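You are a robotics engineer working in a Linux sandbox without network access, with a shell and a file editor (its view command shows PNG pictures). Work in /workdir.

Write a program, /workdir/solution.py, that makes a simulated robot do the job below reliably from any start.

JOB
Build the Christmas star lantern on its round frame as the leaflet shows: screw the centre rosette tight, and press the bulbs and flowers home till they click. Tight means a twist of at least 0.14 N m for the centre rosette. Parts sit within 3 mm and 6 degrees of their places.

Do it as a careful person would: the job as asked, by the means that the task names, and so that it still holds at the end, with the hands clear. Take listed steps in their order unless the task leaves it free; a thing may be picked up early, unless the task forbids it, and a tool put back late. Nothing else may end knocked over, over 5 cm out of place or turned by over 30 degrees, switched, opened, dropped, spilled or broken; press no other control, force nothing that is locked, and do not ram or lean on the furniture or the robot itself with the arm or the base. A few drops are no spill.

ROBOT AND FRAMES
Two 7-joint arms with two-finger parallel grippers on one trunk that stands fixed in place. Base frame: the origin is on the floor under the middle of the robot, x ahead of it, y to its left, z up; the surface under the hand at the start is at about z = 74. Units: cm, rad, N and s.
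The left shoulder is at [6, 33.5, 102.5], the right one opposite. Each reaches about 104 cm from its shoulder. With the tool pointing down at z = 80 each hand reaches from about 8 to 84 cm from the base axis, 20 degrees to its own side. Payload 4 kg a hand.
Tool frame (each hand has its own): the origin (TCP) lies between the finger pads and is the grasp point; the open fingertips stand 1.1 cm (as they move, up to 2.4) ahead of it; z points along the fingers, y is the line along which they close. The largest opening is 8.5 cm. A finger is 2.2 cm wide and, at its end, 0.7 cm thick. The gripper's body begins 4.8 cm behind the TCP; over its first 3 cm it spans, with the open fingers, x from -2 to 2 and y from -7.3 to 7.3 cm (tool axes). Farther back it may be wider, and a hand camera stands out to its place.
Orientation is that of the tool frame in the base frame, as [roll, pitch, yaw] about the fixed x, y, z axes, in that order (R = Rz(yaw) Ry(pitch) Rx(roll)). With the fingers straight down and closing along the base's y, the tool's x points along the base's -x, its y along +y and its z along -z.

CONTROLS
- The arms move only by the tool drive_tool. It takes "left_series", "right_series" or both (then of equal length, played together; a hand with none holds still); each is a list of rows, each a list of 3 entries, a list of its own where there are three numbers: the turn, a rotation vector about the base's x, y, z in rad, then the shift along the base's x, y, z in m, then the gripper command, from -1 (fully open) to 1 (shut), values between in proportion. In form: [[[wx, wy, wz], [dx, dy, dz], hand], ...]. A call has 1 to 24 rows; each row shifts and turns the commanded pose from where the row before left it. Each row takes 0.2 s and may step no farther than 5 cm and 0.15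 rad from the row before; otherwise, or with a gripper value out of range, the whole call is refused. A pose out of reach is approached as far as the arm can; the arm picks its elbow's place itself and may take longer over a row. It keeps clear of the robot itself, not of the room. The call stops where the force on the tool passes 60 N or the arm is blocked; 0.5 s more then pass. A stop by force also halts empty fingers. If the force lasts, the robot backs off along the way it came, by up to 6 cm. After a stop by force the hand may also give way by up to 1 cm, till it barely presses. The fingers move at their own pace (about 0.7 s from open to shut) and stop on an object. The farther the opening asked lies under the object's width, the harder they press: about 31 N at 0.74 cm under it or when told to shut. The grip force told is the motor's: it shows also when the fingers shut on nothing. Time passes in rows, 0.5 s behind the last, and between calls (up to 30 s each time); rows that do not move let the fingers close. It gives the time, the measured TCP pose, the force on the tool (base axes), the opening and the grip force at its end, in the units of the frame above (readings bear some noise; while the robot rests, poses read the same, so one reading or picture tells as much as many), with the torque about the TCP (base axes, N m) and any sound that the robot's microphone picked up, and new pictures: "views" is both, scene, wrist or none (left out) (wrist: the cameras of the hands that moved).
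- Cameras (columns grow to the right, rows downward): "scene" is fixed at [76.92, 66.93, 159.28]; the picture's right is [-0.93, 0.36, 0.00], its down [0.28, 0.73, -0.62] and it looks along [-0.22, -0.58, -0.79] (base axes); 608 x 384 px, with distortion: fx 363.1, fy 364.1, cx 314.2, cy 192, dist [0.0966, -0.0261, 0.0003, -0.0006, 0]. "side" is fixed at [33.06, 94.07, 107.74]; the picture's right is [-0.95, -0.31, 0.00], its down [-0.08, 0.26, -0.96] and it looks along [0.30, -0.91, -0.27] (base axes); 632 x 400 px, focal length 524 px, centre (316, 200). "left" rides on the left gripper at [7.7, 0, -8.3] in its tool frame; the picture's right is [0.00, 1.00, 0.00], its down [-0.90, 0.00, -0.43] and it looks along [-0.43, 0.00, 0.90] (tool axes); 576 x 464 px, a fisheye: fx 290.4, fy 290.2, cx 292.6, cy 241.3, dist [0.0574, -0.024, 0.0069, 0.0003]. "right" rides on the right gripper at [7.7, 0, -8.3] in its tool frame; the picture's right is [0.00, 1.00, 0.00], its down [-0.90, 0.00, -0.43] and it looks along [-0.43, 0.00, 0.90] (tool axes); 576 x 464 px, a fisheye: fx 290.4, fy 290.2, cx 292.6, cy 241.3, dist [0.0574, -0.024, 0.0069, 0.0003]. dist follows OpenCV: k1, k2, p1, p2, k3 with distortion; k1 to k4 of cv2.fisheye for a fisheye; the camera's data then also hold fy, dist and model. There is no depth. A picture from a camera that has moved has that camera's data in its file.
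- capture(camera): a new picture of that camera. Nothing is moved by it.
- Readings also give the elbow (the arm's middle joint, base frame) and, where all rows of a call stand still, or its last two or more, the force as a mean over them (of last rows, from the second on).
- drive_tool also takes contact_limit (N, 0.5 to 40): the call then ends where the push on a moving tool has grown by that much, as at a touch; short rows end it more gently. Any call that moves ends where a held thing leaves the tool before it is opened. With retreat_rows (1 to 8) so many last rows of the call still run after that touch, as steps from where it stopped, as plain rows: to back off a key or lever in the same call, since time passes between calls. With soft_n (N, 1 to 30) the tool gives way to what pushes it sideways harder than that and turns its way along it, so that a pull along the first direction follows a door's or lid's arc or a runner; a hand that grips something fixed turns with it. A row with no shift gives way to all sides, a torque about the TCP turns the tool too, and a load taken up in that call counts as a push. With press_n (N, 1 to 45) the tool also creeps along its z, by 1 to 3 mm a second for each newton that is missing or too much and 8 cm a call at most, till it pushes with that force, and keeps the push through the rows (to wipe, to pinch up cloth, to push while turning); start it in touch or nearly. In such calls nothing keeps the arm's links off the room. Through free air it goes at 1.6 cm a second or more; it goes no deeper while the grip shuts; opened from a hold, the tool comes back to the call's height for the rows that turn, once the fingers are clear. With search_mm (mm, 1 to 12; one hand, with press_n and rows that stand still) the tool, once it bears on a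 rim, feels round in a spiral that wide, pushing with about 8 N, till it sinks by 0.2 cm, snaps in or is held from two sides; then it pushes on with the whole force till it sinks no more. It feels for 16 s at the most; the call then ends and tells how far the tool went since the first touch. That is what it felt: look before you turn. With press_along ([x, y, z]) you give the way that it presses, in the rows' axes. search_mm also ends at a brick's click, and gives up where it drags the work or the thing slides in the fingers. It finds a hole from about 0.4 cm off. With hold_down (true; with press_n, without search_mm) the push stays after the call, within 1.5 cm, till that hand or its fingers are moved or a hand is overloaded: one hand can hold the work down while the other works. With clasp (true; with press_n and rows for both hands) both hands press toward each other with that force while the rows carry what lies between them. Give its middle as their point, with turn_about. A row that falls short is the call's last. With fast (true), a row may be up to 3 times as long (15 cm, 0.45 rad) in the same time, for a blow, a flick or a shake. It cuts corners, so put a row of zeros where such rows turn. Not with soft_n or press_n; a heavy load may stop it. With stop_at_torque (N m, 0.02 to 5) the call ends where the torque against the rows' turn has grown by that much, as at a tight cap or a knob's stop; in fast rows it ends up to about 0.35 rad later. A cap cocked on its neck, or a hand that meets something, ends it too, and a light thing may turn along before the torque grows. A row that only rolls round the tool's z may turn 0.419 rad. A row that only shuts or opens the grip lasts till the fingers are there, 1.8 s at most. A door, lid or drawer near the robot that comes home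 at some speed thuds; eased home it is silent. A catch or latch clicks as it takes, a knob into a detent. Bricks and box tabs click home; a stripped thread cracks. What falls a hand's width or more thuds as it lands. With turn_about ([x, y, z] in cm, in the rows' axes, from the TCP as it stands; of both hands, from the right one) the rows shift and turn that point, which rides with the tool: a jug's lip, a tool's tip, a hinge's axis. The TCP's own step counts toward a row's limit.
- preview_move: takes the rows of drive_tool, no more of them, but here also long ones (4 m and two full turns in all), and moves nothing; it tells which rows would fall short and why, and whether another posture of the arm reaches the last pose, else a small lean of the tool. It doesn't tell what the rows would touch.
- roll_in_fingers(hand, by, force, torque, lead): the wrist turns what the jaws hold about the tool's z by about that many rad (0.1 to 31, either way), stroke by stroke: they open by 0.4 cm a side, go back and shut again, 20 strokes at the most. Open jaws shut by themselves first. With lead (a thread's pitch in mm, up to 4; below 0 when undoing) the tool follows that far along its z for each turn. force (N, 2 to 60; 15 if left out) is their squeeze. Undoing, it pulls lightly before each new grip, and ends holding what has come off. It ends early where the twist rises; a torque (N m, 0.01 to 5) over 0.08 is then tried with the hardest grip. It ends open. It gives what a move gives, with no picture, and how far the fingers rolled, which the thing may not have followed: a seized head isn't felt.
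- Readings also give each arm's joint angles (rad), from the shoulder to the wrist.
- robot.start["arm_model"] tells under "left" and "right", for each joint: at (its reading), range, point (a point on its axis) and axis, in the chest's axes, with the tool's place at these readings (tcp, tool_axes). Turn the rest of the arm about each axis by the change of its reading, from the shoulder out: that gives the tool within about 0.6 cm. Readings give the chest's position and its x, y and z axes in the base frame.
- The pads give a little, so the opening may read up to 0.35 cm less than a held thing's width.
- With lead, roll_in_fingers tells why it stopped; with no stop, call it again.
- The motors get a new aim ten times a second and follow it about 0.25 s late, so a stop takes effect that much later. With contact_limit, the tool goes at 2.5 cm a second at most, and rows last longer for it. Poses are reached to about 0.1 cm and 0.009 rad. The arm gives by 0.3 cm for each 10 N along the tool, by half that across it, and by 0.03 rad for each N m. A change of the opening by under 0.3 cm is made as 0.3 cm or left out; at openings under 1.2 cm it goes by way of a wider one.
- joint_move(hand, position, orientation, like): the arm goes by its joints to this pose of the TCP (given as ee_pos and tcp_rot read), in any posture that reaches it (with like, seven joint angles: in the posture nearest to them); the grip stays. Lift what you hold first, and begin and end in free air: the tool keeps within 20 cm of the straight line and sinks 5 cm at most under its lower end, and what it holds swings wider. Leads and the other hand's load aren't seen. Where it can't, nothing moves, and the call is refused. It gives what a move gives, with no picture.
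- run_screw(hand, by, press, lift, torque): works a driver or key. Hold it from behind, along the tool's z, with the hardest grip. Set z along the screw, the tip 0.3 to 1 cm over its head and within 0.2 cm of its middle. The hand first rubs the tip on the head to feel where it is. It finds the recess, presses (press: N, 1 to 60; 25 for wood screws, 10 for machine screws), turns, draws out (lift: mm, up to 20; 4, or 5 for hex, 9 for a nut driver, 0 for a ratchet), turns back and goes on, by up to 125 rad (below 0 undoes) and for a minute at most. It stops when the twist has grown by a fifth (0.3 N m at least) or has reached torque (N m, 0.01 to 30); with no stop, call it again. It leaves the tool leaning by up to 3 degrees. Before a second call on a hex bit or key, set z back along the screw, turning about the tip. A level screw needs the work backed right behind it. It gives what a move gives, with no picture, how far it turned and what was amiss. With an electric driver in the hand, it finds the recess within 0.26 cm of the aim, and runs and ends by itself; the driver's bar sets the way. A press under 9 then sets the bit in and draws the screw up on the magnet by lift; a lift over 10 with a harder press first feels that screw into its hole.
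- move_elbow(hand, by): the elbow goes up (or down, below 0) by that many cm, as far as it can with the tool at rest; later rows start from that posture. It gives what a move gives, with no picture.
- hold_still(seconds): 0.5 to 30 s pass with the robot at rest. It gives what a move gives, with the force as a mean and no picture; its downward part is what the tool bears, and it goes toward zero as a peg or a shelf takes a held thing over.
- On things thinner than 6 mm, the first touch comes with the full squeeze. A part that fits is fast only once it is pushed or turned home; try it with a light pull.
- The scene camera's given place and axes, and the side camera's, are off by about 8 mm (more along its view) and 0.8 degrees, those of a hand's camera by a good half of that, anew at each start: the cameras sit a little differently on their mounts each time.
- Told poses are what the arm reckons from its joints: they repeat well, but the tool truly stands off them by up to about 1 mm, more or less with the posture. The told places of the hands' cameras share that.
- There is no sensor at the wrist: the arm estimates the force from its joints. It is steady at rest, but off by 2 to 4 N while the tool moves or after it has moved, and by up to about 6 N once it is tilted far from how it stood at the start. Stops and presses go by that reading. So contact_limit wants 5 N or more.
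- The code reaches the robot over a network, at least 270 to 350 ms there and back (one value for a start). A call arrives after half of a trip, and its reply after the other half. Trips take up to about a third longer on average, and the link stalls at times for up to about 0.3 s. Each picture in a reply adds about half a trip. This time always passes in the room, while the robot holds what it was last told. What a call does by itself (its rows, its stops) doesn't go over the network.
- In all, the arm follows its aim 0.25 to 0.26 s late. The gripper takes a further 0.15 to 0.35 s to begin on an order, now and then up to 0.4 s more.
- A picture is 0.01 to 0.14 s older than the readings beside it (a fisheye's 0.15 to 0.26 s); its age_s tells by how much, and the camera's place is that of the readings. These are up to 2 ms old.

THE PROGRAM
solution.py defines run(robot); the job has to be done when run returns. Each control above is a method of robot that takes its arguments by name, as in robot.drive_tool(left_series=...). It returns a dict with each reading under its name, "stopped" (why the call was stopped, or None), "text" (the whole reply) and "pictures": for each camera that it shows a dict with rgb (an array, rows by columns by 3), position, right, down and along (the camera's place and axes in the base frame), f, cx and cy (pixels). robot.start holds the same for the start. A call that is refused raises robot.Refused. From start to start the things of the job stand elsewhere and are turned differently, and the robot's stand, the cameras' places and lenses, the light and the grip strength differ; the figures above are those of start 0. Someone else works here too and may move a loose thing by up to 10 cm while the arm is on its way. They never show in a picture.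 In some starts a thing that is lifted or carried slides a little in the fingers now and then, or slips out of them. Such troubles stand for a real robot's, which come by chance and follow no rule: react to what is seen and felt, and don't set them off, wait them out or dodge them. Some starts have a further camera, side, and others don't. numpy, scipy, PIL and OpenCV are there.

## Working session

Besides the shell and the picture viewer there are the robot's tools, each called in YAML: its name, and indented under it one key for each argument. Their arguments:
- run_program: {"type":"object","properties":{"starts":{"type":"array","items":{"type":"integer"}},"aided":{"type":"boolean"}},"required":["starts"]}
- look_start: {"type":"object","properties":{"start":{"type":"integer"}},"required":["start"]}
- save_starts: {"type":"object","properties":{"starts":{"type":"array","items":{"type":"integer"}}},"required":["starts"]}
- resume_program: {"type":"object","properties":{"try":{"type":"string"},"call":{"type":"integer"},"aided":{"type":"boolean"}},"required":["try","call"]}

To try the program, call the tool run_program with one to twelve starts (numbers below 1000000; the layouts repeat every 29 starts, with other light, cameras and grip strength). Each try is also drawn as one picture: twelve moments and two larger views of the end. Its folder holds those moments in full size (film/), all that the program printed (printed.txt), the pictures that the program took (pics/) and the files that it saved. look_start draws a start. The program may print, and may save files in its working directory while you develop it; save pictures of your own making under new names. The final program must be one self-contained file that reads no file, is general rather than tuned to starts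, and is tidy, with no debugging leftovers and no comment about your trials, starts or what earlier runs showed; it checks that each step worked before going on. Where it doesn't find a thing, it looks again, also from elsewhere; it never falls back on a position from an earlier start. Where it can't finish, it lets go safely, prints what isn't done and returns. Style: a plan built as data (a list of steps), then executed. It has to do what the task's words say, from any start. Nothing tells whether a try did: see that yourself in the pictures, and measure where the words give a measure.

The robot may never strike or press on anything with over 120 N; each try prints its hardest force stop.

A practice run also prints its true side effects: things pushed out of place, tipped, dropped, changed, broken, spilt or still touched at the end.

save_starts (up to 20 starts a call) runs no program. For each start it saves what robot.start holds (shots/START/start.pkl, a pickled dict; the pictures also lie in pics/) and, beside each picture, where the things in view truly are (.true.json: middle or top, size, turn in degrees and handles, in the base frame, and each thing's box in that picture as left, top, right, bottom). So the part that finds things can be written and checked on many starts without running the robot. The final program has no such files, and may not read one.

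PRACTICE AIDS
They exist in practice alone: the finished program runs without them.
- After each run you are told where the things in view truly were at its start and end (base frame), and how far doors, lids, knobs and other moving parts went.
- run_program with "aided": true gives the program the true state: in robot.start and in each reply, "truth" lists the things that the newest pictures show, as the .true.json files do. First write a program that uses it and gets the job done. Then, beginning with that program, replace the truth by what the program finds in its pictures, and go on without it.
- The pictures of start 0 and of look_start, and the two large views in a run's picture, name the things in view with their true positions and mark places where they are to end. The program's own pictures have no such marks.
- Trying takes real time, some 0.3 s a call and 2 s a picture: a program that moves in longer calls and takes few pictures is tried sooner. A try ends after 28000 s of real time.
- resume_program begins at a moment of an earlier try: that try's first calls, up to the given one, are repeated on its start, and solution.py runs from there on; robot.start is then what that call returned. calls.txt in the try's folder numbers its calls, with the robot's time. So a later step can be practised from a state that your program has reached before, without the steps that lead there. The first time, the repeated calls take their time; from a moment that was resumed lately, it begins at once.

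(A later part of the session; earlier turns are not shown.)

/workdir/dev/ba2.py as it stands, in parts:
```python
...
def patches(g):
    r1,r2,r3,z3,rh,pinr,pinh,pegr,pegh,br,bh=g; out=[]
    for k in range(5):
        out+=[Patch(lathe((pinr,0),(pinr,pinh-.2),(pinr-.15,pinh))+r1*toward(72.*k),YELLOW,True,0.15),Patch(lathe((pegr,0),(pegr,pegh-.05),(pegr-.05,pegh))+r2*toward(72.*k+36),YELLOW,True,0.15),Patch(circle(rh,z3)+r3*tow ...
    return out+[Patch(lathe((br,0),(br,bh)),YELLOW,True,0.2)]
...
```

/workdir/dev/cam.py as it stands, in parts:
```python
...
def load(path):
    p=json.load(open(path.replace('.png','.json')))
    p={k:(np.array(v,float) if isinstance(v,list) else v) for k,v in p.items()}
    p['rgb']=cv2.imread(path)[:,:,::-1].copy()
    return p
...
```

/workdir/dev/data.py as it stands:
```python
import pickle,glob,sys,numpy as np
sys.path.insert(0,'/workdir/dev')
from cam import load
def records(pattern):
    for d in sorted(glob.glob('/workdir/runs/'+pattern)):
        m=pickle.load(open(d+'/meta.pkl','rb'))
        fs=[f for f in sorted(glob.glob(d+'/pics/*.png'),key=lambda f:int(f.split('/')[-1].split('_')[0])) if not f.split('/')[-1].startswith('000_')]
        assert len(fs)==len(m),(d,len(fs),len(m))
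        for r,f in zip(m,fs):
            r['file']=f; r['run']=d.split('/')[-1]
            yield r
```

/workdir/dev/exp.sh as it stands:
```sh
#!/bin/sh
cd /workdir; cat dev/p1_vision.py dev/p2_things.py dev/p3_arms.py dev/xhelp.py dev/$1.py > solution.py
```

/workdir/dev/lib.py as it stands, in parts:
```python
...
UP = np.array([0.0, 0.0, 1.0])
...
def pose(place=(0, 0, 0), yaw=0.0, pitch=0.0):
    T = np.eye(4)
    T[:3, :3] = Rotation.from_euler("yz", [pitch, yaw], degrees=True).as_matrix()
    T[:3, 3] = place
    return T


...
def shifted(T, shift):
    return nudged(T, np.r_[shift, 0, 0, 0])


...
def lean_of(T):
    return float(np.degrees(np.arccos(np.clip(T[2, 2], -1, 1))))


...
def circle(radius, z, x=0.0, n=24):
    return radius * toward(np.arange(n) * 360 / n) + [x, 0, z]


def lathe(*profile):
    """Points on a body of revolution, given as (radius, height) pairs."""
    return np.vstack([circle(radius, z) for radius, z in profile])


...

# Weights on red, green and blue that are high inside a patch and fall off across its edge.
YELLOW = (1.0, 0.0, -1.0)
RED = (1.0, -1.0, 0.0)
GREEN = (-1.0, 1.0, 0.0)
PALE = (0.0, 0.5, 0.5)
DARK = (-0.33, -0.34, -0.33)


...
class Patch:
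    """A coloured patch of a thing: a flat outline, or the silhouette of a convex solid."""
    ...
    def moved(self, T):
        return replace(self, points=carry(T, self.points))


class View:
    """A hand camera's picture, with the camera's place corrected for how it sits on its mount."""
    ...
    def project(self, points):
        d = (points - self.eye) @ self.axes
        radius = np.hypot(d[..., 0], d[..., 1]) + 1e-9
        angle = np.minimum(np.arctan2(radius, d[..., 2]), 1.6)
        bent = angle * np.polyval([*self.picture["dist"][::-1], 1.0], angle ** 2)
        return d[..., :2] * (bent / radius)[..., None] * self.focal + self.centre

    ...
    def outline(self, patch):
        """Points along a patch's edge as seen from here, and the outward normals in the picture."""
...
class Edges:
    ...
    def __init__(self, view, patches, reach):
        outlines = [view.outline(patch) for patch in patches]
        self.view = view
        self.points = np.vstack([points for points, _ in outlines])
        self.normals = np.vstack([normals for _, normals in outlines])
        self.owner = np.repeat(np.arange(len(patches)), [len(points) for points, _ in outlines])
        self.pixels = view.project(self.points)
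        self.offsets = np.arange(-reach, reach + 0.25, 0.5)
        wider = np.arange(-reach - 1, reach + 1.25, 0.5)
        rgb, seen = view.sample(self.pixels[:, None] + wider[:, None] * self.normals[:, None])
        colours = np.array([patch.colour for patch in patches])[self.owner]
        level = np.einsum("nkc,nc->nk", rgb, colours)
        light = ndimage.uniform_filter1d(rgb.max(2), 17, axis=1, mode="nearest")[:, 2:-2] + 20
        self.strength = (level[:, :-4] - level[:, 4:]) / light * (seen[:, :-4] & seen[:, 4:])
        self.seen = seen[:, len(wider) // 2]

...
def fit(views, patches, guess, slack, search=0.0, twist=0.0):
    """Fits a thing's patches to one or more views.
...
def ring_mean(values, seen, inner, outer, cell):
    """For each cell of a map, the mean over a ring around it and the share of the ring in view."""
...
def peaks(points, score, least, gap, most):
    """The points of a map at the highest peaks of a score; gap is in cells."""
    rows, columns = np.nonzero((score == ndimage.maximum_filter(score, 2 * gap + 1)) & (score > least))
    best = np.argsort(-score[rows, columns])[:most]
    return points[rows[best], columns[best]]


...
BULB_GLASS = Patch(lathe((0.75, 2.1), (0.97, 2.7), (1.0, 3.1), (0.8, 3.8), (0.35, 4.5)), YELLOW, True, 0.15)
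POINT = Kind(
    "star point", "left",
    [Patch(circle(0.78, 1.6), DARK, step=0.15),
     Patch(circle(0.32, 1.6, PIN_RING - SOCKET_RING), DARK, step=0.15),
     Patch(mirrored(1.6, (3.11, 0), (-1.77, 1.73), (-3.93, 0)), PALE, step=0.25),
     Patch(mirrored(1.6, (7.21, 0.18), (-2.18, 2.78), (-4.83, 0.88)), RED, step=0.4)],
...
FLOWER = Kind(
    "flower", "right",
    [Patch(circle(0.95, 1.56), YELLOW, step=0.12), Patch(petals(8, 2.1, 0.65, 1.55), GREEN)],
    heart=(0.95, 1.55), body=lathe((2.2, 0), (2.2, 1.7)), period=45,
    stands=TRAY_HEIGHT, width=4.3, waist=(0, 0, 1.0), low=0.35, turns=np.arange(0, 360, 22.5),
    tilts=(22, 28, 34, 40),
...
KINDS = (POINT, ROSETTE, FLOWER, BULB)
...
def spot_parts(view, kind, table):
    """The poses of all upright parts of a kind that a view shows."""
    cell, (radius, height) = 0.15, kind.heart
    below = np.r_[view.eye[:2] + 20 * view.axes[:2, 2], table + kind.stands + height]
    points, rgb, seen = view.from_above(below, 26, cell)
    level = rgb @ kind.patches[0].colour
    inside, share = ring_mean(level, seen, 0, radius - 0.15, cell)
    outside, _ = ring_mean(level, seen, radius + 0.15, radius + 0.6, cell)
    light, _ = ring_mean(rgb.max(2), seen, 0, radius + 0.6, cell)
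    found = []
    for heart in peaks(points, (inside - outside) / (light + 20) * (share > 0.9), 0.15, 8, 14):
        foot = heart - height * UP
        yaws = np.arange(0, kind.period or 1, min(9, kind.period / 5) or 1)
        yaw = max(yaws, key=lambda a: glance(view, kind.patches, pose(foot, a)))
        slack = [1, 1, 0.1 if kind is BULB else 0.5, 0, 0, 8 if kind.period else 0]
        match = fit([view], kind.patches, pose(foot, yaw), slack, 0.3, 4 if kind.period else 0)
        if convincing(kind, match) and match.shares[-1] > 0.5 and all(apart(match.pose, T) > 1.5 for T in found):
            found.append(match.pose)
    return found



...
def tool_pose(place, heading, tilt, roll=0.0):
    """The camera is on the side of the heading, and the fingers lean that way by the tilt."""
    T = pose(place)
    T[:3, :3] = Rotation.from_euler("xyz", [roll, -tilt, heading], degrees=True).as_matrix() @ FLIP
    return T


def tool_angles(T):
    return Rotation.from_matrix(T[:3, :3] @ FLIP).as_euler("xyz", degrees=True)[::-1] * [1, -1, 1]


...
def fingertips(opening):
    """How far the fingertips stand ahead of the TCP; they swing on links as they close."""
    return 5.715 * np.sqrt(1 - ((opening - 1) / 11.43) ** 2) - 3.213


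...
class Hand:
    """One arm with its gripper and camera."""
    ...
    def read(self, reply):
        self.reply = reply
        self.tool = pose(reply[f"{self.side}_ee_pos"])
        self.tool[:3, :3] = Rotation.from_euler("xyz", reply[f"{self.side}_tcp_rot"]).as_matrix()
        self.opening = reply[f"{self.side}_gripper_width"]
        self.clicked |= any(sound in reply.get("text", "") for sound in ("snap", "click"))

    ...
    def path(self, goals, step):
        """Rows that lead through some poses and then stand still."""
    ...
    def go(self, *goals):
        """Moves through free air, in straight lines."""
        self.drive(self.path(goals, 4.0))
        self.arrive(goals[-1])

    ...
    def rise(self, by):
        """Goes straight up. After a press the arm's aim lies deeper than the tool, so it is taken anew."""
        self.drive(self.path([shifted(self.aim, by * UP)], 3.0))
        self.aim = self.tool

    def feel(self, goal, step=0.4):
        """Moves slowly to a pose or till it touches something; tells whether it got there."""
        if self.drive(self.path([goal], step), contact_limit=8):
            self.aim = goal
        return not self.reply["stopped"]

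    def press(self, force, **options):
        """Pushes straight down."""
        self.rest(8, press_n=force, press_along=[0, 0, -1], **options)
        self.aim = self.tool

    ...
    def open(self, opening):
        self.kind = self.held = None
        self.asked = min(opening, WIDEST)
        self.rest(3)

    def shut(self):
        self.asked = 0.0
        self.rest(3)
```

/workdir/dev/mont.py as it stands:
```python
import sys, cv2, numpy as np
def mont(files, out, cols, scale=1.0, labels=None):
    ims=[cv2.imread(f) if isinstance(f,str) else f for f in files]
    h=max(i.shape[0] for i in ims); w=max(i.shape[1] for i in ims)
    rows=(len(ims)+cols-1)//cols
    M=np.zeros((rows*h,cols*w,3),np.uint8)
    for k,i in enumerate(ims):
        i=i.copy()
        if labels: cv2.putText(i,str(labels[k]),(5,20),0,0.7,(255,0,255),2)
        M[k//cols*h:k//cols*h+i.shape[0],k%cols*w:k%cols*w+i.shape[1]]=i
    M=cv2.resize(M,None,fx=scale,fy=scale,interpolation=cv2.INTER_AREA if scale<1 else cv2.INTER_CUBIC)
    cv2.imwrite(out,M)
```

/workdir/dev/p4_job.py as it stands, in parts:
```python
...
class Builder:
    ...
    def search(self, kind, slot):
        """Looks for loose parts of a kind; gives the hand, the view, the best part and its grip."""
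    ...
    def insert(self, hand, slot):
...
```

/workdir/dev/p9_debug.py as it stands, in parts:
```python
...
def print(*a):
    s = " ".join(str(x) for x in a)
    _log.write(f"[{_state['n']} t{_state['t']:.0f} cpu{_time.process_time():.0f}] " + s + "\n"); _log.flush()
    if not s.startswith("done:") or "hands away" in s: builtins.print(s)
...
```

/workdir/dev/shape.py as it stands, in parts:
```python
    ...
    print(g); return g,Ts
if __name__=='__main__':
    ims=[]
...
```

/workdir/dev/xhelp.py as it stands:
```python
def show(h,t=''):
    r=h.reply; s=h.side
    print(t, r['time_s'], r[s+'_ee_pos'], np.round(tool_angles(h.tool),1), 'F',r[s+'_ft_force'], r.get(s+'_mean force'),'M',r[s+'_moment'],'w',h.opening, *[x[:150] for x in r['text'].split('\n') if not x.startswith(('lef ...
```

View /workdir/dev/m1.png

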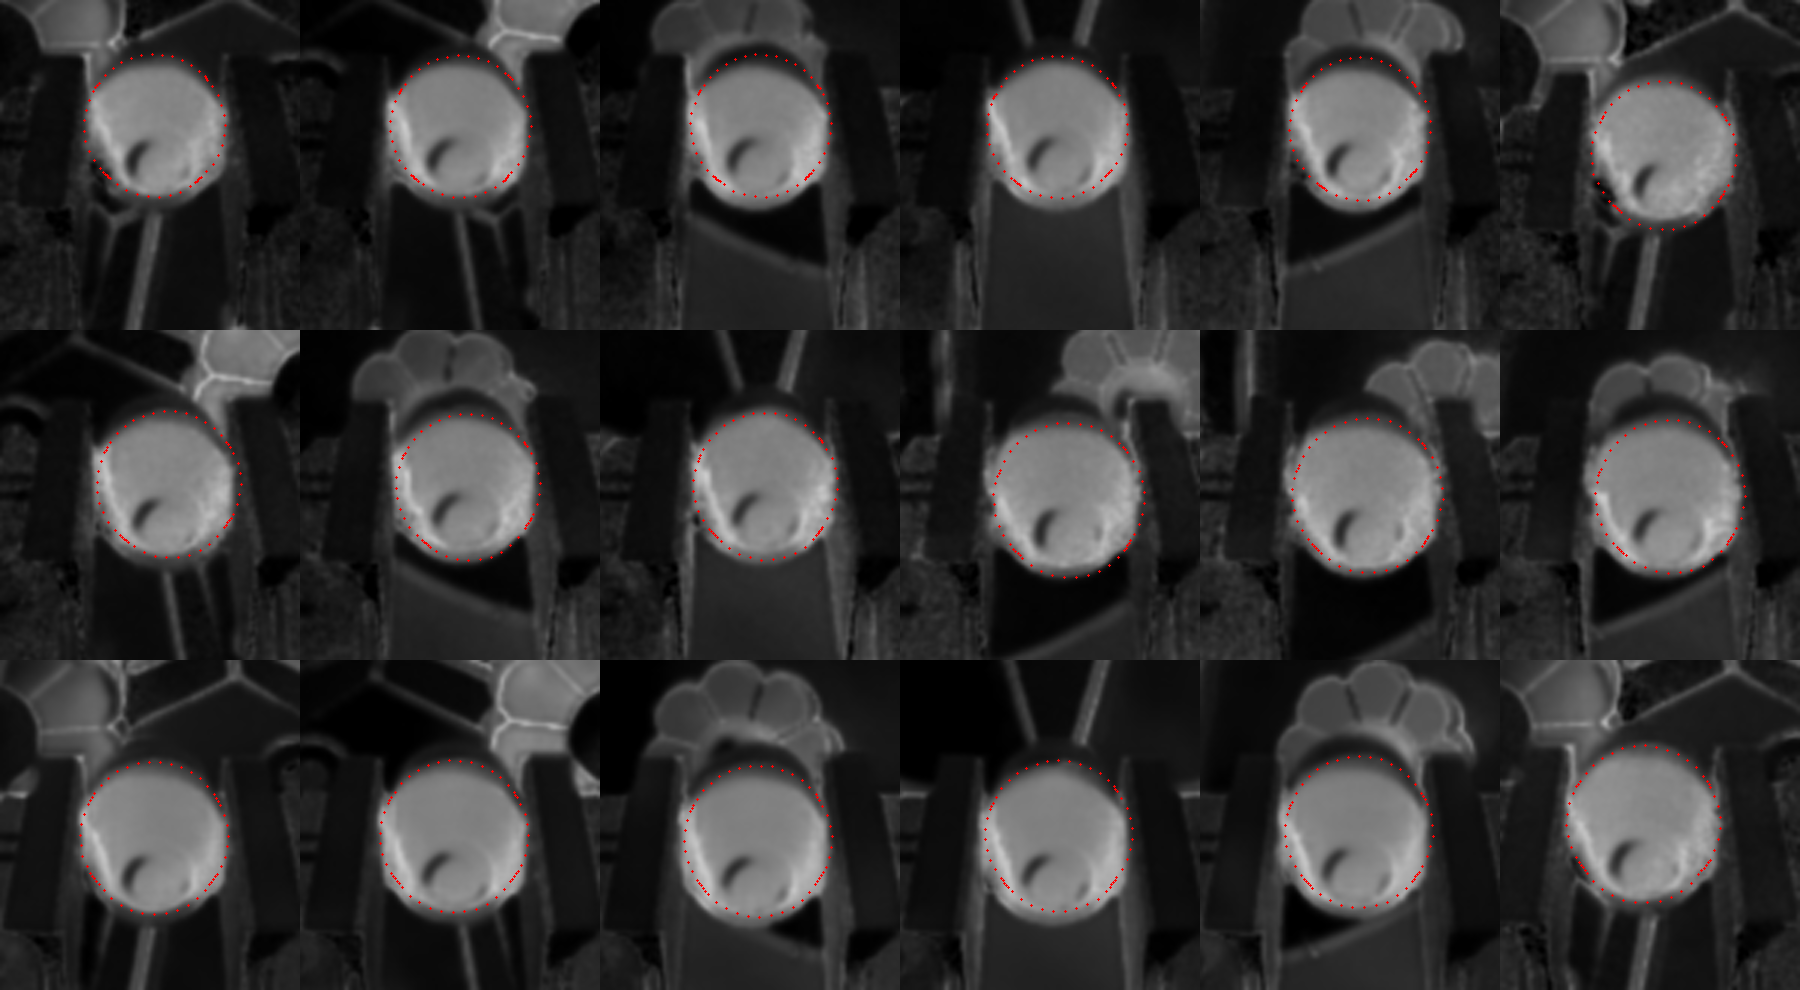

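```bash
cd /workdir; python - <<'E'
import re
s=open('dev/p1_vision.py').read()
s=s.replace('''# Weights on red, green and blue that are high inside a patch and fall off across its edge.
YELLOW = (1.0, 0.0, -1.0)
RED = (1.0, -1.0, 0.0)
GREEN = (-1.0, 1.0, 0.0)
PALE = (0.0, 0.5, 0.5)
DARK = (-0.33, -0.34, -0.33)
''','''# Weights on red, green, blue and amber that are high inside a patch and fall off across its edge.
YELLOW = (1.0, 0.0, -1.0, 0.0)
RED = (1.0, -1.0, 0.0, 0.0)
GREEN = (-1.0, 1.0, 0.0, 0.0)
PALE = (0.0, 0.5, 0.5, 0.0)
DARK = (-0.33, -0.34, -0.33, 0.0)
AMBER = (0.0, 0.0, 0.0, 1.0)


def tone(rgb, light, weights):
    """The weighted colour as a share of the light there; amber stays the same even in deep shade."""
    amber = 0.5 * (rgb[..., 1] - rgb[..., 2]) / (rgb[..., 1] + rgb[..., 2] + 12)
    weights = np.asarray(weights)
    return np.sum(rgb * weights[..., :3], -1) / (light + 20) + amber * weights[..., 3]
''')
s=s.replace('''        colours = np.array([patch.colour for patch in patches])[self.owner]
        level = np.einsum("nkc,nc->nk", rgb, colours)
        light = ndimage.uniform_filter1d(rgb.max(2), 17, axis=1, mode="nearest")[:, 2:-2] + 20
        self.strength = (level[:, :-4] - level[:, 4:]) / light * (seen[:, :-4] & seen[:, 4:])
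''','''        colours = np.array([patch.colour for patch in patches])[self.owner, None]
        light = ndimage.uniform_filter1d(rgb.max(2), 17, axis=1, mode="nearest")[:, 2:-2]
        fall = tone(rgb[:, :-4], light, colours) - tone(rgb[:, 4:], light, colours)
        self.strength = fall * (seen[:, :-4] & seen[:, 4:])
''')
open('dev/p1_vision.py','w').write(s)
s=open('dev/p2_things.py').read()
s=s.replace('''    level = rgb @ kind.patches[0].colour
    inside, share = ring_mean(level, seen, 0, radius - 0.15, cell)
    outside, _ = ring_mean(level, seen, radius + 0.15, radius + 0.6, cell)
    light, _ = ring_mean(rgb.max(2), seen, 0, radius + 0.6, cell)
    found = []
    for heart in peaks(points, (inside - outside) / (light + 20) * (share > 0.9), 0.15, 8, 14):
''','''    level = tone(rgb, ring_mean(rgb.max(2), seen, 0, radius + 0.6, cell)[0], kind.patches[0].colour)
    inside, share = ring_mean(level, seen, 0, radius - 0.15, cell)
    outside, _ = ring_mean(level, seen, radius + 0.15, radius + 0.6, cell)
    found = []
    for heart in peaks(points, (inside - outside) * (share > 0.9), 0.15, 8, 14):
''')
open('dev/p2_things.py','w').write(s)
E
cat dev/p1_vision.py dev/p2_things.py dev/p3_arms.py > dev/lib.py
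cat > dev/t_held.py <<'E'
import sys; sys.path.insert(0,'dev')
from data import *
from lib import *
NAME={'star point':'point','flower':'flower','bulb':'bulb'}
CTR={'star point':[1.19,0,0.8],'flower':[0,0,0.9],'bulb':[0,0,2.25]}
K={k.name:k for k in KINDS}
def truthfoot(r):
    P=r['tool']@r['held']; c=P[:3,:3]@CTR[r['kind']]
    t=min([t for t in r['truth'] if NAME[r['kind']] in t['name']],key=lambda t:np.linalg.norm(np.array(t['centre'])-P[:3,3]-c))
    return np.array(t['centre'])-c
def ell(r,c,h,lo):
    a=np.radians(np.linspace(-80,80,17)); return lathe(*[(r*np.cos(x),c+h*np.sin(x)) for x in a if c+h*np.sin(x)>=lo])
def ev(name,patches,slack,search=0.5,verbose=False):
    E=[];S=[];runs=[]
    for r in records('022*'):
        if r['kind']!=name: continue
        v=View(load(r['file']),r['mount']); P=r['tool']@r['held']
        m=fit([v],patches,P,slack,search,2 if K[name].period else 0)
        h=tool_angles(r['tool'])[0]; e=pose(yaw=-h)[:3,:3]@(m.pose[:3,3]-truthfoot(r))
        E.append(np.r_[e,lean_of(m.pose)]); S.append(np.r_[m.support,m.shares]); runs.append(r['run'])
        if verbose: print(r['run'],r['n'],np.round(E[-1],2),np.round(S[-1],2))
    E=np.array(E); runs=np.array(runs)
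    print(name,'mean',E.mean(0).round(2),'sd',E.std(0).round(2),'max',np.abs(E).max(0).round(2),'sup',np.mean(S,0).round(2),np.min(S,0).round(2))
    print('   per run z',[ (round(E[runs==q,2].mean(),2),round(E[runs==q,2].std(),2)) for q in sorted(set(runs))])
if __name__=='__main__':
    ev('bulb',[BULB_GLASS],[.5,.5,.6,0,0,0])
    ev('bulb',[replace(BULB_GLASS,colour=AMBER)],[.5,.5,.6,0,0,0])
    ev('bulb',[replace(BULB_GLASS,colour=AMBER,points=ell(1.0,3.15,1.2,2.1))],[.5,.5,.6,0,0,0])
    ev('flower',FLOWER.patches,[.5,.5,.6,0,0,6])
    ev('flower',FLOWER.patches,[.5,.5,.6,5,5,6])
    ev('star point',POINT.patches,[.5,.5,.6,0,0,6])
    ev('star point',POINT.patches,[.5,.5,.6,5,5,6])
E
python dev/t_held.py 2>&1 | sed 's/np.float64//g'
```

```text
bulb mean [-0.02  0.03 -0.25  0.22] sd [0.08 0.05 0.22 0.1 ] max [0.28 0.23 0.54 0.4 ] sup [0.68 0.68] [0.49 0.49]
   per run z [((-0.32), (0.25)), ((-0.28), (0.26)), ((-0.12), (0.16)), ((-0.27), (0.07))]
bulb mean [-0.07  0.05  0.08  0.22] sd [0.06 0.05 0.23 0.1 ] max [0.22 0.13 0.47 0.4 ] sup [0.7 0.7] [0.54 0.54]
   per run z [((0.21), (0.21)), ((-0.01), (0.25)), ((0.15), (0.14)), ((0.0), (0.2))]
bulb mean [-0.06  0.05 -0.07  0.22] sd [0.06 0.04 0.18 0.1 ] max [0.19 0.14 0.57 0.4 ] sup [0.73 0.73] [0.51 0.51]
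   per run z [((0.08), (0.08)), ((-0.21), (0.18)), ((-0.01), (0.11)), ((-0.07), (0.13))]
flower mean [-0.1   0.06 -0.18  0.21] sd [0.06 0.04 0.07 0.1 ] max [0.18 0.14 0.32 0.51] sup [0.9  0.98 0.84] [0.77 0.71 0.67]
   per run z [((-0.13), (0.09)), ((-0.19), (0.05)), ((-0.22), (0.06)), ((-0.14), (0.05)), ((-0.23), (0.04))]
flower mean [-0.05  0.08 -0.14  2.16] sd [0.05 0.04 0.06 0.73] max [0.15 0.16 0.27 4.44] sup [0.91 0.98 0.86] [0.78 0.71 0.79]
   per run z [((-0.12), (0.05)), ((-0.14), (0.06)), ((-0.17), (0.06)), ((-0.09), (0.05)), ((-0.2), (0.05))]
star point mean [ 0.05 -0.02  0.03  0.22] sd [0.07 0.09 0.05 0.13] max [0.19 0.23 0.13 0.61] sup [0.87 0.72 0.82 0.92 0.89] [0.7  0.09 0.   0.71 0.79]
   per run z [((0.01), (0.05)), ((0.04), (0.04)), ((0.07), (0.04)), ((0.0), (0.04)), ((0.06), (0.04)), ((0.01), (0.05))]
star point mean [ 0.05 -0.01  0.03  0.68] sd [0.07 0.09 0.05 0.42] max [0.17 0.24 0.13 1.7 ] sup [0.87 0.72 0.82 0.93 0.89] [0.7  0.06 0.   0.7  0.77]
   per run z [((0.01), (0.05)), ((0.04), (0.04)), ((0.07), (0.04)), ((0.01), (0.04)), ((0.06), (0.04)), ((0.01), (0.03))]
```

```bash
cd /workdir; cat > dev/t_shape.py <<'E'
import sys; sys.path.insert(0,'dev')
from t_held import *
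from mont import mont
ims=[]
rs=[r for r in records('022_start[78]') if len(r['fitted'])>=14 and r['kind']=='bulb']
P=replace(BULB_GLASS,colour=AMBER,points=np.vstack([ell(1.0,3.15,1.2,2.1),lathe((0.4,4.2),(0.3,4.38),(0.1,4.5))]))
for r in rs:
    v=View(load(r['file']),r['mount'])
    for t in r['truth']:
        if 'bulb' in t['name'] and t['centre'][2]<78.5:
            T=pose(np.array(t['centre'])-[0,0,2.25]); c=v.project(T[:3,3]+[0,0,2.6])
            d=T[:3,3]+[0,0,3]-v.eye; ang=np.degrees(np.arccos(-d[2]/np.linalg.norm(d)))
            if np.linalg.norm(d)<19 and ang>30 and 40<c[0]<536 and 40<c[1]<424:
                x,y=np.int32(c)-36; S=4
                im=cv2.resize(cv2.imread(r['file'])[y:y+72,x:x+72],None,fx=S,fy=S,interpolation=cv2.INTER_CUBIC)
                m=fit([v],[P],T,[.3,.3,0,0,0,0])
                pts,_=v.outline(P.moved(m.pose))
                for u in (v.project(pts)-[x,y]+0.5)*S-0.5: cv2.circle(im,tuple(np.int32(np.round(u))),1,(255,0,0),-1)
                ims.append((im,f'{ang:.0f} {m.support:.2f}'))
mont([i for i,_ in ims[:12]],'dev/m1.png',6,1.0,[l for _,l in ims[:12]])
E
python dev/t_shape.py
```

```text
(no output)
```

View /workdir/dev/m1.png

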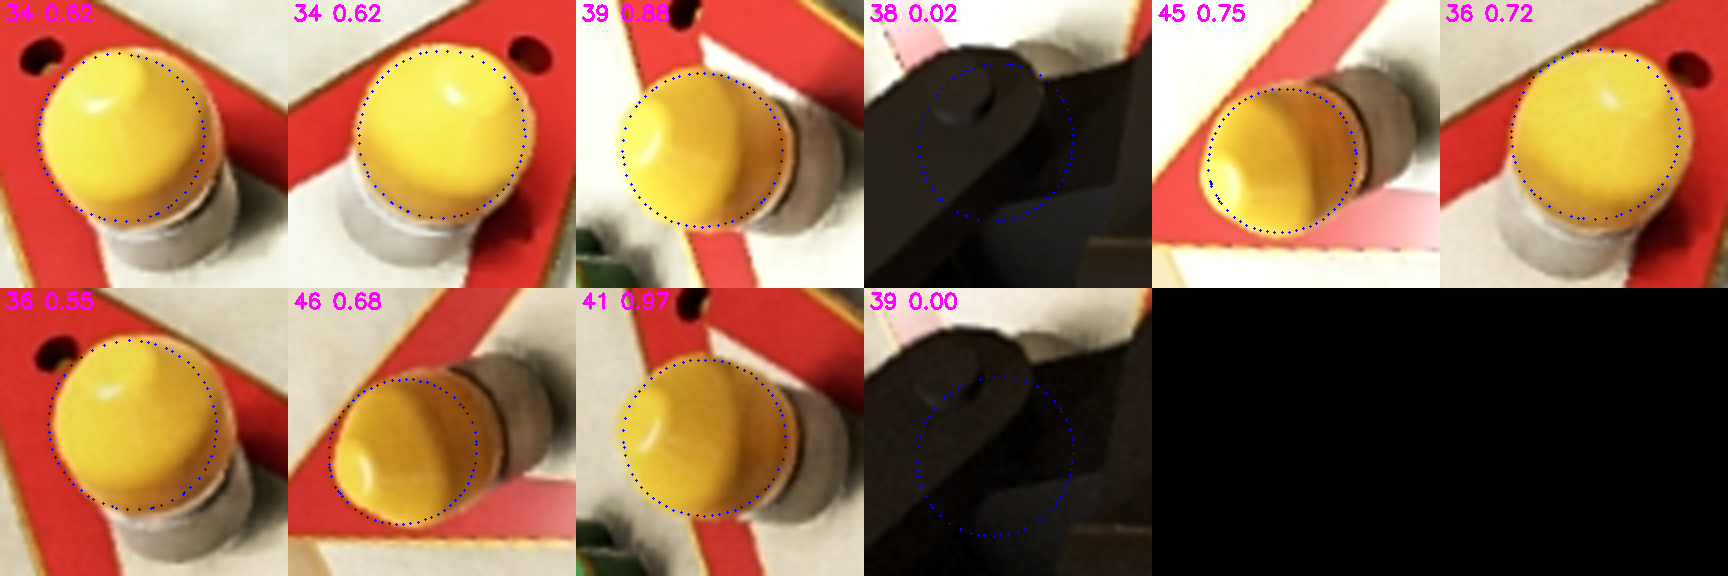

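```bash
cd /workdir; awk '/press flower 5 home/{f=1} f' runs/022_start11/log.txt | cut -c1-170 | head -14; grep -n 'felt' runs/022_start11/log.txt | cut -c1-120| sed -n 7,16p; cat dev/xhelp.py; python - <<'E'
import json,glob
for t in json.load(open(glob.glob('/workdir/shots/0/pics/*scene.true.json')[0])) if isinstance(json.load(open(glob.glob('/workdir/shots/0/pics/*scene.true.json')[0])),list) else json.load(open(glob.glob('/workdir/shots/0/pics/*scene.true.json')[0]))['things']:
    if not any(k in t['name'] for k in ('point','flower','lantern bulb')): print({k:v for k,v in t.items() if k!='box'})
E
```

```text
[292 t619 cpu11] done: press flower 5 home
  [295] spotted [ 66.17 -33.42  74.89] y-0.0 l0.0 cost=0.
  [295] spotted [ 69.53 -15.75  74.9 ] y-0.0 l0.0 cost=0.
  [295] spotted [ 68.68 -20.18  74.9 ] y-0.0 l0.0 cost=0.01
  [295] spotted [ 67.85 -24.58  74.9 ] y0.0 l0.0 cost=0.01
  [295] spotted [ 67.01 -28.99  74.9 ] y-0.0 l0.0 cost=0.01
  [298] near [ 66.13 -33.43  74.91] y0.0 l0.0 support=0.85 seen=1. shares=[0.85]
  [298] both [ 66.14 -33.42  74.93] y-0.0 l0.0 support=0.85
  [301] shut [ 66.12 -33.43  74.89] y0.0 l0.0 opening=1.96 off=[ 0.01 -0.02  0.01 -0.03  0.12  0.16] tilt=[ 0. 20. -0.]
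  [305] held [59.26  7.41 81.31] y32.9 l0.1 support=0.72 seen=0.8 shares=[0.57] moved=[ 0.19 -0.05 -0.07  0.    0.   -0.  ] opening=1.96
  [305] follow [57.5  10.3  75.45] y3.2 l0.0 support=0.89 seen=0.65 moved=[ 0.02 -0.04 -0.04 -0.    0.    0.01]
  [307] held [64.11 10.77 77.7 ] y33.2 l0.2 support=0.7 seen=0.74 shares=[0.52] moved=[-0.02  0.14 -0.07 -0.    0.   -0.  ] opening=1.96
  [308] hover [64.12 10.68 77.58] y33.2 l0.2 off=[ 0.03  0.01  1.5   0.13 -0.19  0.06]
  [309] felt [64.2  10.63 76.08] y33.2 l0.2 gap=-0.01 hand=F[1.1, -1.3, 3.3] w1.96 [33.4 19.7 -0.2] 
118:  [190] felt [65.89 17.16 75.49] y38.9 l0.2 gap=-0. hand=F[-0.5, -0.8, 3.3] w4.24 [38.9 22.   0.3] 
135:  [213] felt [53.6  20.4  75.44] y66.2 l0.1 gap=-0.04 hand=F[-0.9, -0.1, 4.0] w4.28 [43.5 21.9  0. ] 
152:  [236] felt [46.76  9.68 75.48] y3.0 l0.2 gap=-0.01 hand=F[1.8, -0.6, 1.8] w4.24 [48.1 22.   0.1] stopped in row 8 
167:  [259] felt [54.73 -0.12 75.44] y-14.8 l0.3 gap=-0.05 hand=F[-1.8, -1.0, 3.2] w4.24 [29.6 22.4  0.3] 
182:  [286] felt [66.55  4.45 75.41] y57.2 l0.2 gap=-0.08 hand=F[0.7, -0.4, 3.4] w4.24 [12.2 21.8  0.1] 
201:  [309] felt [64.2  10.63 76.08] y33.2 l0.2 gap=-0.01 hand=F[1.1, -1.3, 3.3] w1.96 [33.4 19.7 -0.2] 
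219:  [331] felt [59.24 16.68 76.88] y30.2 l0.1 gap=0.79 hand=F[-0.2, 0.8, -0.7] w1.96 [45.5 19.9  0.1] stopped in row 6
237:  [354] felt [51.79 13.65 76.17] y27.8 l0.2 gap=0.08 hand=F[-0.8, 0.1, 4.9] w1.96 [42.9 20.5  0.3] 
252:  [376] felt [52.26  5.88 76.16] y39.3 l0.1 gap=0.07 hand=F[-1.2, -3.2, 4.2] w1.96 [39.1 20.1 -0.1] 
266:  [398] felt [59.78  4.   76.17] y21.4 l0.3 gap=0.08 hand=F[1.9, -1.7, 4.8] w2.0 [36.2 20.1 -0.4] 

def show(h,t=''):
    r=h.reply; s=h.side
    print(t, r['time_s'], r[s+'_ee_pos'], np.round(tool_angles(h.tool),1), 'F',r[s+'_ft_force'], r.get(s+'_mean force'),'M',r[s+'_moment'],'w',h.opening, *[x[:150] for x in r['text'].split('\n') if not x.startswith(('left_','right_','truth','time_s','chest','left joints','right joints'))])
{'name': 'round lantern frame', 'centre': [64.5, 4.8, 76.1], 'size': [29.6, 31.4, 4.2], 'yaw': -88.0, 'tilt': 0, 'foot_top_z': [74.0, 78.2]}
```

```bash
cd /workdir; cat > dev/e10.py <<'E'

def tr(reply,name='bulb'):
    print([ (t['centre'],t['tilt']) for t in reply.get('truth',[]) if name in t['name'] and t['centre'][1]>-5])
def run(robot):
    h=Hand(robot,'right'); h.asked=0
    T0=h.tool; show(h,'start')
    foot=np.array([64.15,10.68,76.1])
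    h.open(3.4); show(h,'open')
    h.rise(5); show(h,'rise')
    r=robot.capture(camera='right'); tr(r)
    robot.hold_still(seconds=3)
    r=robot.capture(camera='right'); tr(r)
    h.shut(); show(h,'shut')
    tip=fingertips(0)
    def at(z):
        T=tool_pose(foot+z*UP,33,0); return shifted(T,-tip*T[:3,2])
    h.go(at(6)); show(h,'above')
    h.feel(at(4.2),0.25); show(h,'felt')
    r=robot.capture(camera='right'); tr(r)
    for f in (12,18,25):
        h.press(f); show(h,'press')
        if h.clicked: break
    h.rise(5); show(h,'rise')
    r=robot.capture(camera='right'); tr(r)
E
sh dev/exp.sh e10
```

```text
(no output)
```

resume_program:
  try: "022_start11"
  call: 309
  aided: true

```text
start 11: the program ran to its end; ended at 670 s after 13 calls; force stops 0; side effects: none; picture: runs/023_start11/film.png
truly, at the start (base frame, cm): round lantern frame middle [58.5, 10.4, 76.1], turned -87.0 degrees; star point middle [52.9, 49.9, 75.4], turned -91.0 degrees; star point middle [53.1, 41.4, 75.4], turned -88.0 degrees; star point middle [53.3, 33.0, 75.4], turned -85.0 degrees; star point middle [66.7, 46.2, 75.4], turned 89.0 degrees; star point middle [66.9, 37.5, 75.4], turned 92.0 degrees; lantern bulb middle [69.7, -15.7, 77.0], turned -101.0 degrees; shell flower middle [50.8, -13.1, 75.5], turned -101.0 degrees; lantern bulb middle [68.8, -20.2, 77.0], turned -101.0 degrees; shell flower middle [49.3, -21.0, 75.5], turned -101.0 degrees; lantern bulb middle [68.0, -24.6, 77.0], turned -101.0 degrees; shell flower middle [47.8, -28.8, 75.5], turned -101.0 degrees; lantern bulb middle [67.1, -29.0, 77.0], turned -101.0 degrees; shell flower middle [60.2, -14.9, 75.5], turned -101.0 degrees; lantern bulb middle [66.3, -33.4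, 77.0], turned -101.0 degrees; shell flower middle [58.6, -22.8, 75.5], turned -101.0 degrees
truly, at the end (base frame, cm): round lantern frame middle [58.5, 10.4, 76.1], turned -87.0 degrees; star point middle [60.5, 3.1, 76.2], turned -159.0 degrees; star point middle [51.6, 5.4, 76.2], turned 129.0 degrees; star point middle [65.3, 10.8, 76.2], turned -87.0 degrees; star point middle [51.1, 14.6, 76.2], turned 57.0 degrees; star point middle [59.6, 17.8, 76.2], turned -15.0 degrees; lantern bulb middle [69.7, -15.8, 77.0], turned -101.0 degrees; shell flower middle [46.8, 9.7, 76.3], turned -109.0 degrees; lantern bulb middle [68.8, -20.2, 77.0], turned -101.0 degrees; shell flower middle [54.8, -0.1, 76.3], turned -128.0 degrees; lantern bulb middle [68.0, -24.6, 77.0], turned -101.0 degrees; shell flower middle [66.7, 4.5, 76.3], turned -57.0 degrees; lantern bulb middle [67.1, -29.0, 77.0], turned -101.0 degrees; shell flower middle [66.0, 17.2, 76.3], turned -70.0 degrees; lantern bulb middle [64.2, 10.7, 78.2], turned -68.0 degrees; shell flower middle [53.7, 20.4, 76.3], turned -47.0 degrees
start 645.4 [63.59, 10.41, 80.28] [33.4 19.7 -0.2] F [1.1, -1.3, 3.3] None M [-0.09, 0.06, 0.02] w 1.96
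open 647.3 [63.48, 10.44, 80.07] [33.4 19.7 -0.2] F [0.9, -1.0, -0.6] [0.95, -0.91, 0.86] M [0.23, 0.08, 0.4] w 3.36
rise 648.7 [63.54, 10.52, 85.12] [33.4 19.8 -0.2] F [1.0, 1.0, -0.1] None M [-0.18, 0.06, 0.12] w 3.36
[([64.2, 10.7, 78.3], 0)]
[([64.2, 10.7, 78.3], 0)]
shut 655.6 [63.53, 10.5, 85.08] [33.4 19.7 -0.2] F [1.0, 1.0, -0.3] [0.98, 1.01, -0.25] M [-0.18, 0.06, 0.12] w 0.0
above 658.0 [63.95, 10.51, 84.48] [33.   0.2 -0. ] F [0.4, -1.7, -0.7] None M [0.45, 0.05, 0.01] w 0.0
felt 661.1 [64.07, 10.64, 82.91] [33.   0.1 -0.3] F [1.5, -1.9, 3.5] None M [0.34, 0.39, 0.12] w 0.0
[([64.2, 10.7, 78.3], 1)]
press 664.1 [64.16, 10.75, 82.86] [33.1  0.3  0.1] F [0.0, -1.8, 12.4] [0.46, -1.96, 9.55] M [0.37, 0.02, 0.27] w 0.0
press 666.5 [64.16, 10.66, 82.8] [33.1  0.3  0.1] F [-1.1, -2.2, 17.8] [-0.78, -2.07, 17.19] M [0.1, 0.37, 0.14] w 0.0 heard: snap
rise 669.2 [63.91, 10.57, 84.61] [33.1  0.2 -0. ] F [2.0, 0.3, -0.1] None M [0.02, 0.26, 0.06] w 0.0 right hand out of reach, approached as far as the arm can: row 2 (row 2: joint 4 at its end (1 is at the shoulder); short by 1.7 cm and 0.0 rad)
[([64.2, 10.7, 78.2], 0)]
```

```bash
cd /workdir; cat > dev/t_held2.py <<'E'
import sys; sys.path.insert(0,'dev')
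from t_held import *
R=[(r,View(load(r['file']),r['mount'])) for r in records('022*') if r['kind']=='bulb']
def ev2(tag,patches):
    out=[];runs=[]
    for r,v in R:
        P=r['tool']@r['held']; tf=truthfoot(r); P=pose(P[:3,3]); P[2,3]=tf[2]
        a=fit([v],patches,P,[.5,.5,0,0,0,0],0.5); b=fit([v],patches,a.pose,[.5,.5,.6,0,0,0])
        h=tool_angles(r['tool'])[0]; Q=pose(yaw=-h)[:3,:3]
        out.append(np.r_[(Q@(a.pose[:3,3]-tf))[:2],Q@(b.pose[:3,3]-tf),a.support]); runs.append(r['run'])
    out=np.array(out); runs=np.array(runs)
    within=np.sqrt(np.mean([out[runs==q].var(0) for q in set(runs)],0))
    print(tag,'mean',out.mean(0).round(2),'sd',out.std(0).round(3),'within',within.round(3),'minsup',out[:,-1].min().round(2))
shapes={'old':BULB_GLASS.points,
 'ridge':lathe((0.8,2.1),(1.0,3.0),(0.8,3.65),(0.4,4.25),(0.25,4.5)),
 'ridge2':lathe((0.85,2.1),(1.0,3.1),(0.78,3.7),(0.4,4.25),(0.25,4.5)),
 'ridge3':lathe((0.75,2.1),(1.0,3.2),(0.78,3.8),(0.4,4.25),(0.25,4.5))}
for sn,pts in shapes.items():
  for cn,c in {'amber':AMBER,'mix':(.25,0,-.25,1),'mix2':(.5,0,-.5,1),'mixg':(0,.4,-.4,1)}.items():
    ev2(sn+' '+cn,[Patch(pts,c,True,0.1)])
E
python dev/t_held2.py; grep -h 'sits' runs/022*/log.txt | python -c "
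import sys,re,numpy as np
D={}
for l in sys.stdin:
    sh=re.search(r'shares=\[(.*?)\]',l).group(1).split(); off=np.array(re.search(r'off=\[(.*?)\]',l).group(1).split(),float)
    z=float(re.search(r'sits \[(.*?)\]',l).group(1).split()[2]); sup=float(re.search(r'support=(\S+)',l).group(1))
    D.setdefault((len(sh),z>76.6),[]).append(np.r_[off,sup])
for k,v in D.items():
    v=np.array(v); print(k,len(v),v.mean(0).round(2),v.std(0).round(2),np.abs(v).max(0).round(2),v[:,-1].min())
"; grep -h 'felt' runs/022*/log.txt | grep 'w5\.' | cut -c1-130
```

```text
old amber mean [-0.1   0.04 -0.06  0.05  0.12  0.71] sd [0.096 0.044 0.07  0.045 0.204 0.094] within [0.073 0.038 0.05  0.038 0.176 0.087] minsup 0.57
old mix mean [-0.05  0.04 -0.04  0.05 -0.    0.72] sd [0.082 0.047 0.071 0.046 0.28  0.085] within [0.066 0.04  0.047 0.038 0.267 0.084] minsup 0.51
old mix2 mean [-0.02  0.04 -0.04  0.05 -0.12  0.74] sd [0.074 0.044 0.072 0.043 0.261 0.108] within [0.057 0.038 0.05  0.036 0.249 0.105] minsup 0.41
old mixg mean [-0.08  0.04 -0.07  0.05 -0.    0.73] sd [0.094 0.051 0.069 0.048 0.274 0.085] within [0.077 0.044 0.054 0.039 0.265 0.086] minsup 0.43
ridge amber mean [-0.09  0.04 -0.02  0.05  0.24  0.68] sd [0.088 0.047 0.071 0.05  0.238 0.103] within [0.07  0.042 0.057 0.044 0.225 0.096] minsup 0.46
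ridge mix mean [-0.04  0.04  0.01  0.04  0.16  0.77] sd [0.085 0.047 0.083 0.048 0.239 0.08 ] within [0.07  0.041 0.056 0.042 0.221 0.079] minsup 0.58
ridge mix2 mean [-0.    0.04  0.03  0.04  0.1   0.78] sd [0.072 0.041 0.086 0.045 0.237 0.082] within [0.051 0.035 0.055 0.037 0.209 0.082] minsup 0.49
ridge mixg mean [-0.06  0.04 -0.03  0.05  0.09  0.76] sd [0.095 0.045 0.094 0.044 0.254 0.083] within [0.078 0.04  0.076 0.039 0.249 0.081] minsup 0.56
ridge2 amber mean [-0.08  0.05 -0.03  0.06  0.15  0.73] sd [0.079 0.046 0.072 0.046 0.25  0.08 ] within [0.064 0.041 0.057 0.039 0.24  0.075] minsup 0.5
ridge2 mix mean [-0.05  0.05 -0.01  0.06  0.12  0.8 ] sd [0.076 0.046 0.079 0.048 0.266 0.072] within [0.062 0.04  0.061 0.041 0.259 0.069] minsup 0.64
ridge2 mix2 mean [-0.03  0.05  0.    0.05  0.1   0.81] sd [0.068 0.049 0.078 0.052 0.245 0.085] within [0.055 0.043 0.052 0.046 0.225 0.079] minsup 0.57
ridge2 mixg mean [-0.06  0.05 -0.04  0.06  0.07  0.79] sd [0.077 0.044 0.083 0.047 0.284 0.077] within [0.061 0.038 0.068 0.04  0.281 0.072] minsup 0.53
ridge3 amber mean [-0.04  0.05 -0.    0.06  0.13  0.7 ] sd [0.087 0.044 0.084 0.047 0.244 0.118] within [0.068 0.04  0.066 0.04  0.233 0.11 ] minsup 0.36
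ridge3 mix mean [0.   0.05 0.05 0.05 0.16 0.79] sd [0.082 0.044 0.091 0.05  0.251 0.069] within [0.068 0.037 0.065 0.044 0.229 0.068] minsup 0.69
ridge3 mix2 mean [0.04 0.05 0.07 0.04 0.11 0.8 ] sd [0.066 0.044 0.078 0.048 0.209 0.069] within [0.048 0.035 0.047 0.039 0.18  0.063] minsup 0.66
ridge3 mixg mean [-0.01  0.05  0.02  0.05  0.09  0.79] sd [0.085 0.044 0.099 0.047 0.261 0.07 ] within [0.069 0.038 0.08  0.041 0.249 0.067] minsup 0.66
(4, False) 28 [ 0.03 -0.01 -0.07 -0.3  -0.32  0.07  0.94] [0.03 0.04 0.05 0.5  0.48 0.2  0.04] [0.09 0.07 0.19 1.33 1.72 0.54 0.99] 0.84
(2, True) 10 [ 0.   -0.    0.14 -0.27 -0.16  0.8   0.71] [0.04 0.03 0.05 0.64 0.99 1.52 0.11] [0.07 0.04 0.22 1.06 1.36 3.51 0.86] 0.57
(2, False) 21 [-0.   -0.01 -0.2  -0.46  0.42  0.56  0.99] [0.01 0.01 0.02 0.14 0.14 4.27 0.01] [0.02 0.02 0.26 0.74 0.74 6.89 1.  ] 0.98
(1, False) 20 [ 0.01  0.    0.08  0.01 -0.03  0.01  0.94] [0.01 0.01 0.01 0.05 0.06 0.04 0.04] [0.04 0.02 0.09 0.11 0.12 0.09 1.  ] 0.88
  [147] felt [58.47 11.73 77.49] y35.9 l0.2 gap=0.37 hand=F[-0.4, 1.1, 3.1] w5.28 [35.3 19.8 -0.2] stopped in row 9 (right hand): 
  [147] felt [57.45 10.32 77.55] y75.0 l0.2 gap=0.46 hand=F[-0.2, -1.1, 2.4] w5.28 [35.9 20.1  0.2] stopped in row 7 (right hand):
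  [147] felt [58.87  0.21 77.81] y73.5 l0.1 gap=0.78 hand=F[2.0, -1.6, 2.7] w5.28 [33.9 20.2 -0.1] stopped in row 7 (right hand): 
  [154] felt [63.26  4.38 77.56] y37.0 l0.1 gap=0.48 hand=F[1.7, 0.8, 0.4] w5.28 [35.4 20.1  0.3] stopped in row 9 (right hand): t
  [147] felt [64.52 10.42 77.45] y35.9 l0.3 gap=0.42 hand=F[0.2, 1.8, 0.0] w5.26 [33.7 20.1 -0. ] stopped in row 9 (right hand): t
```

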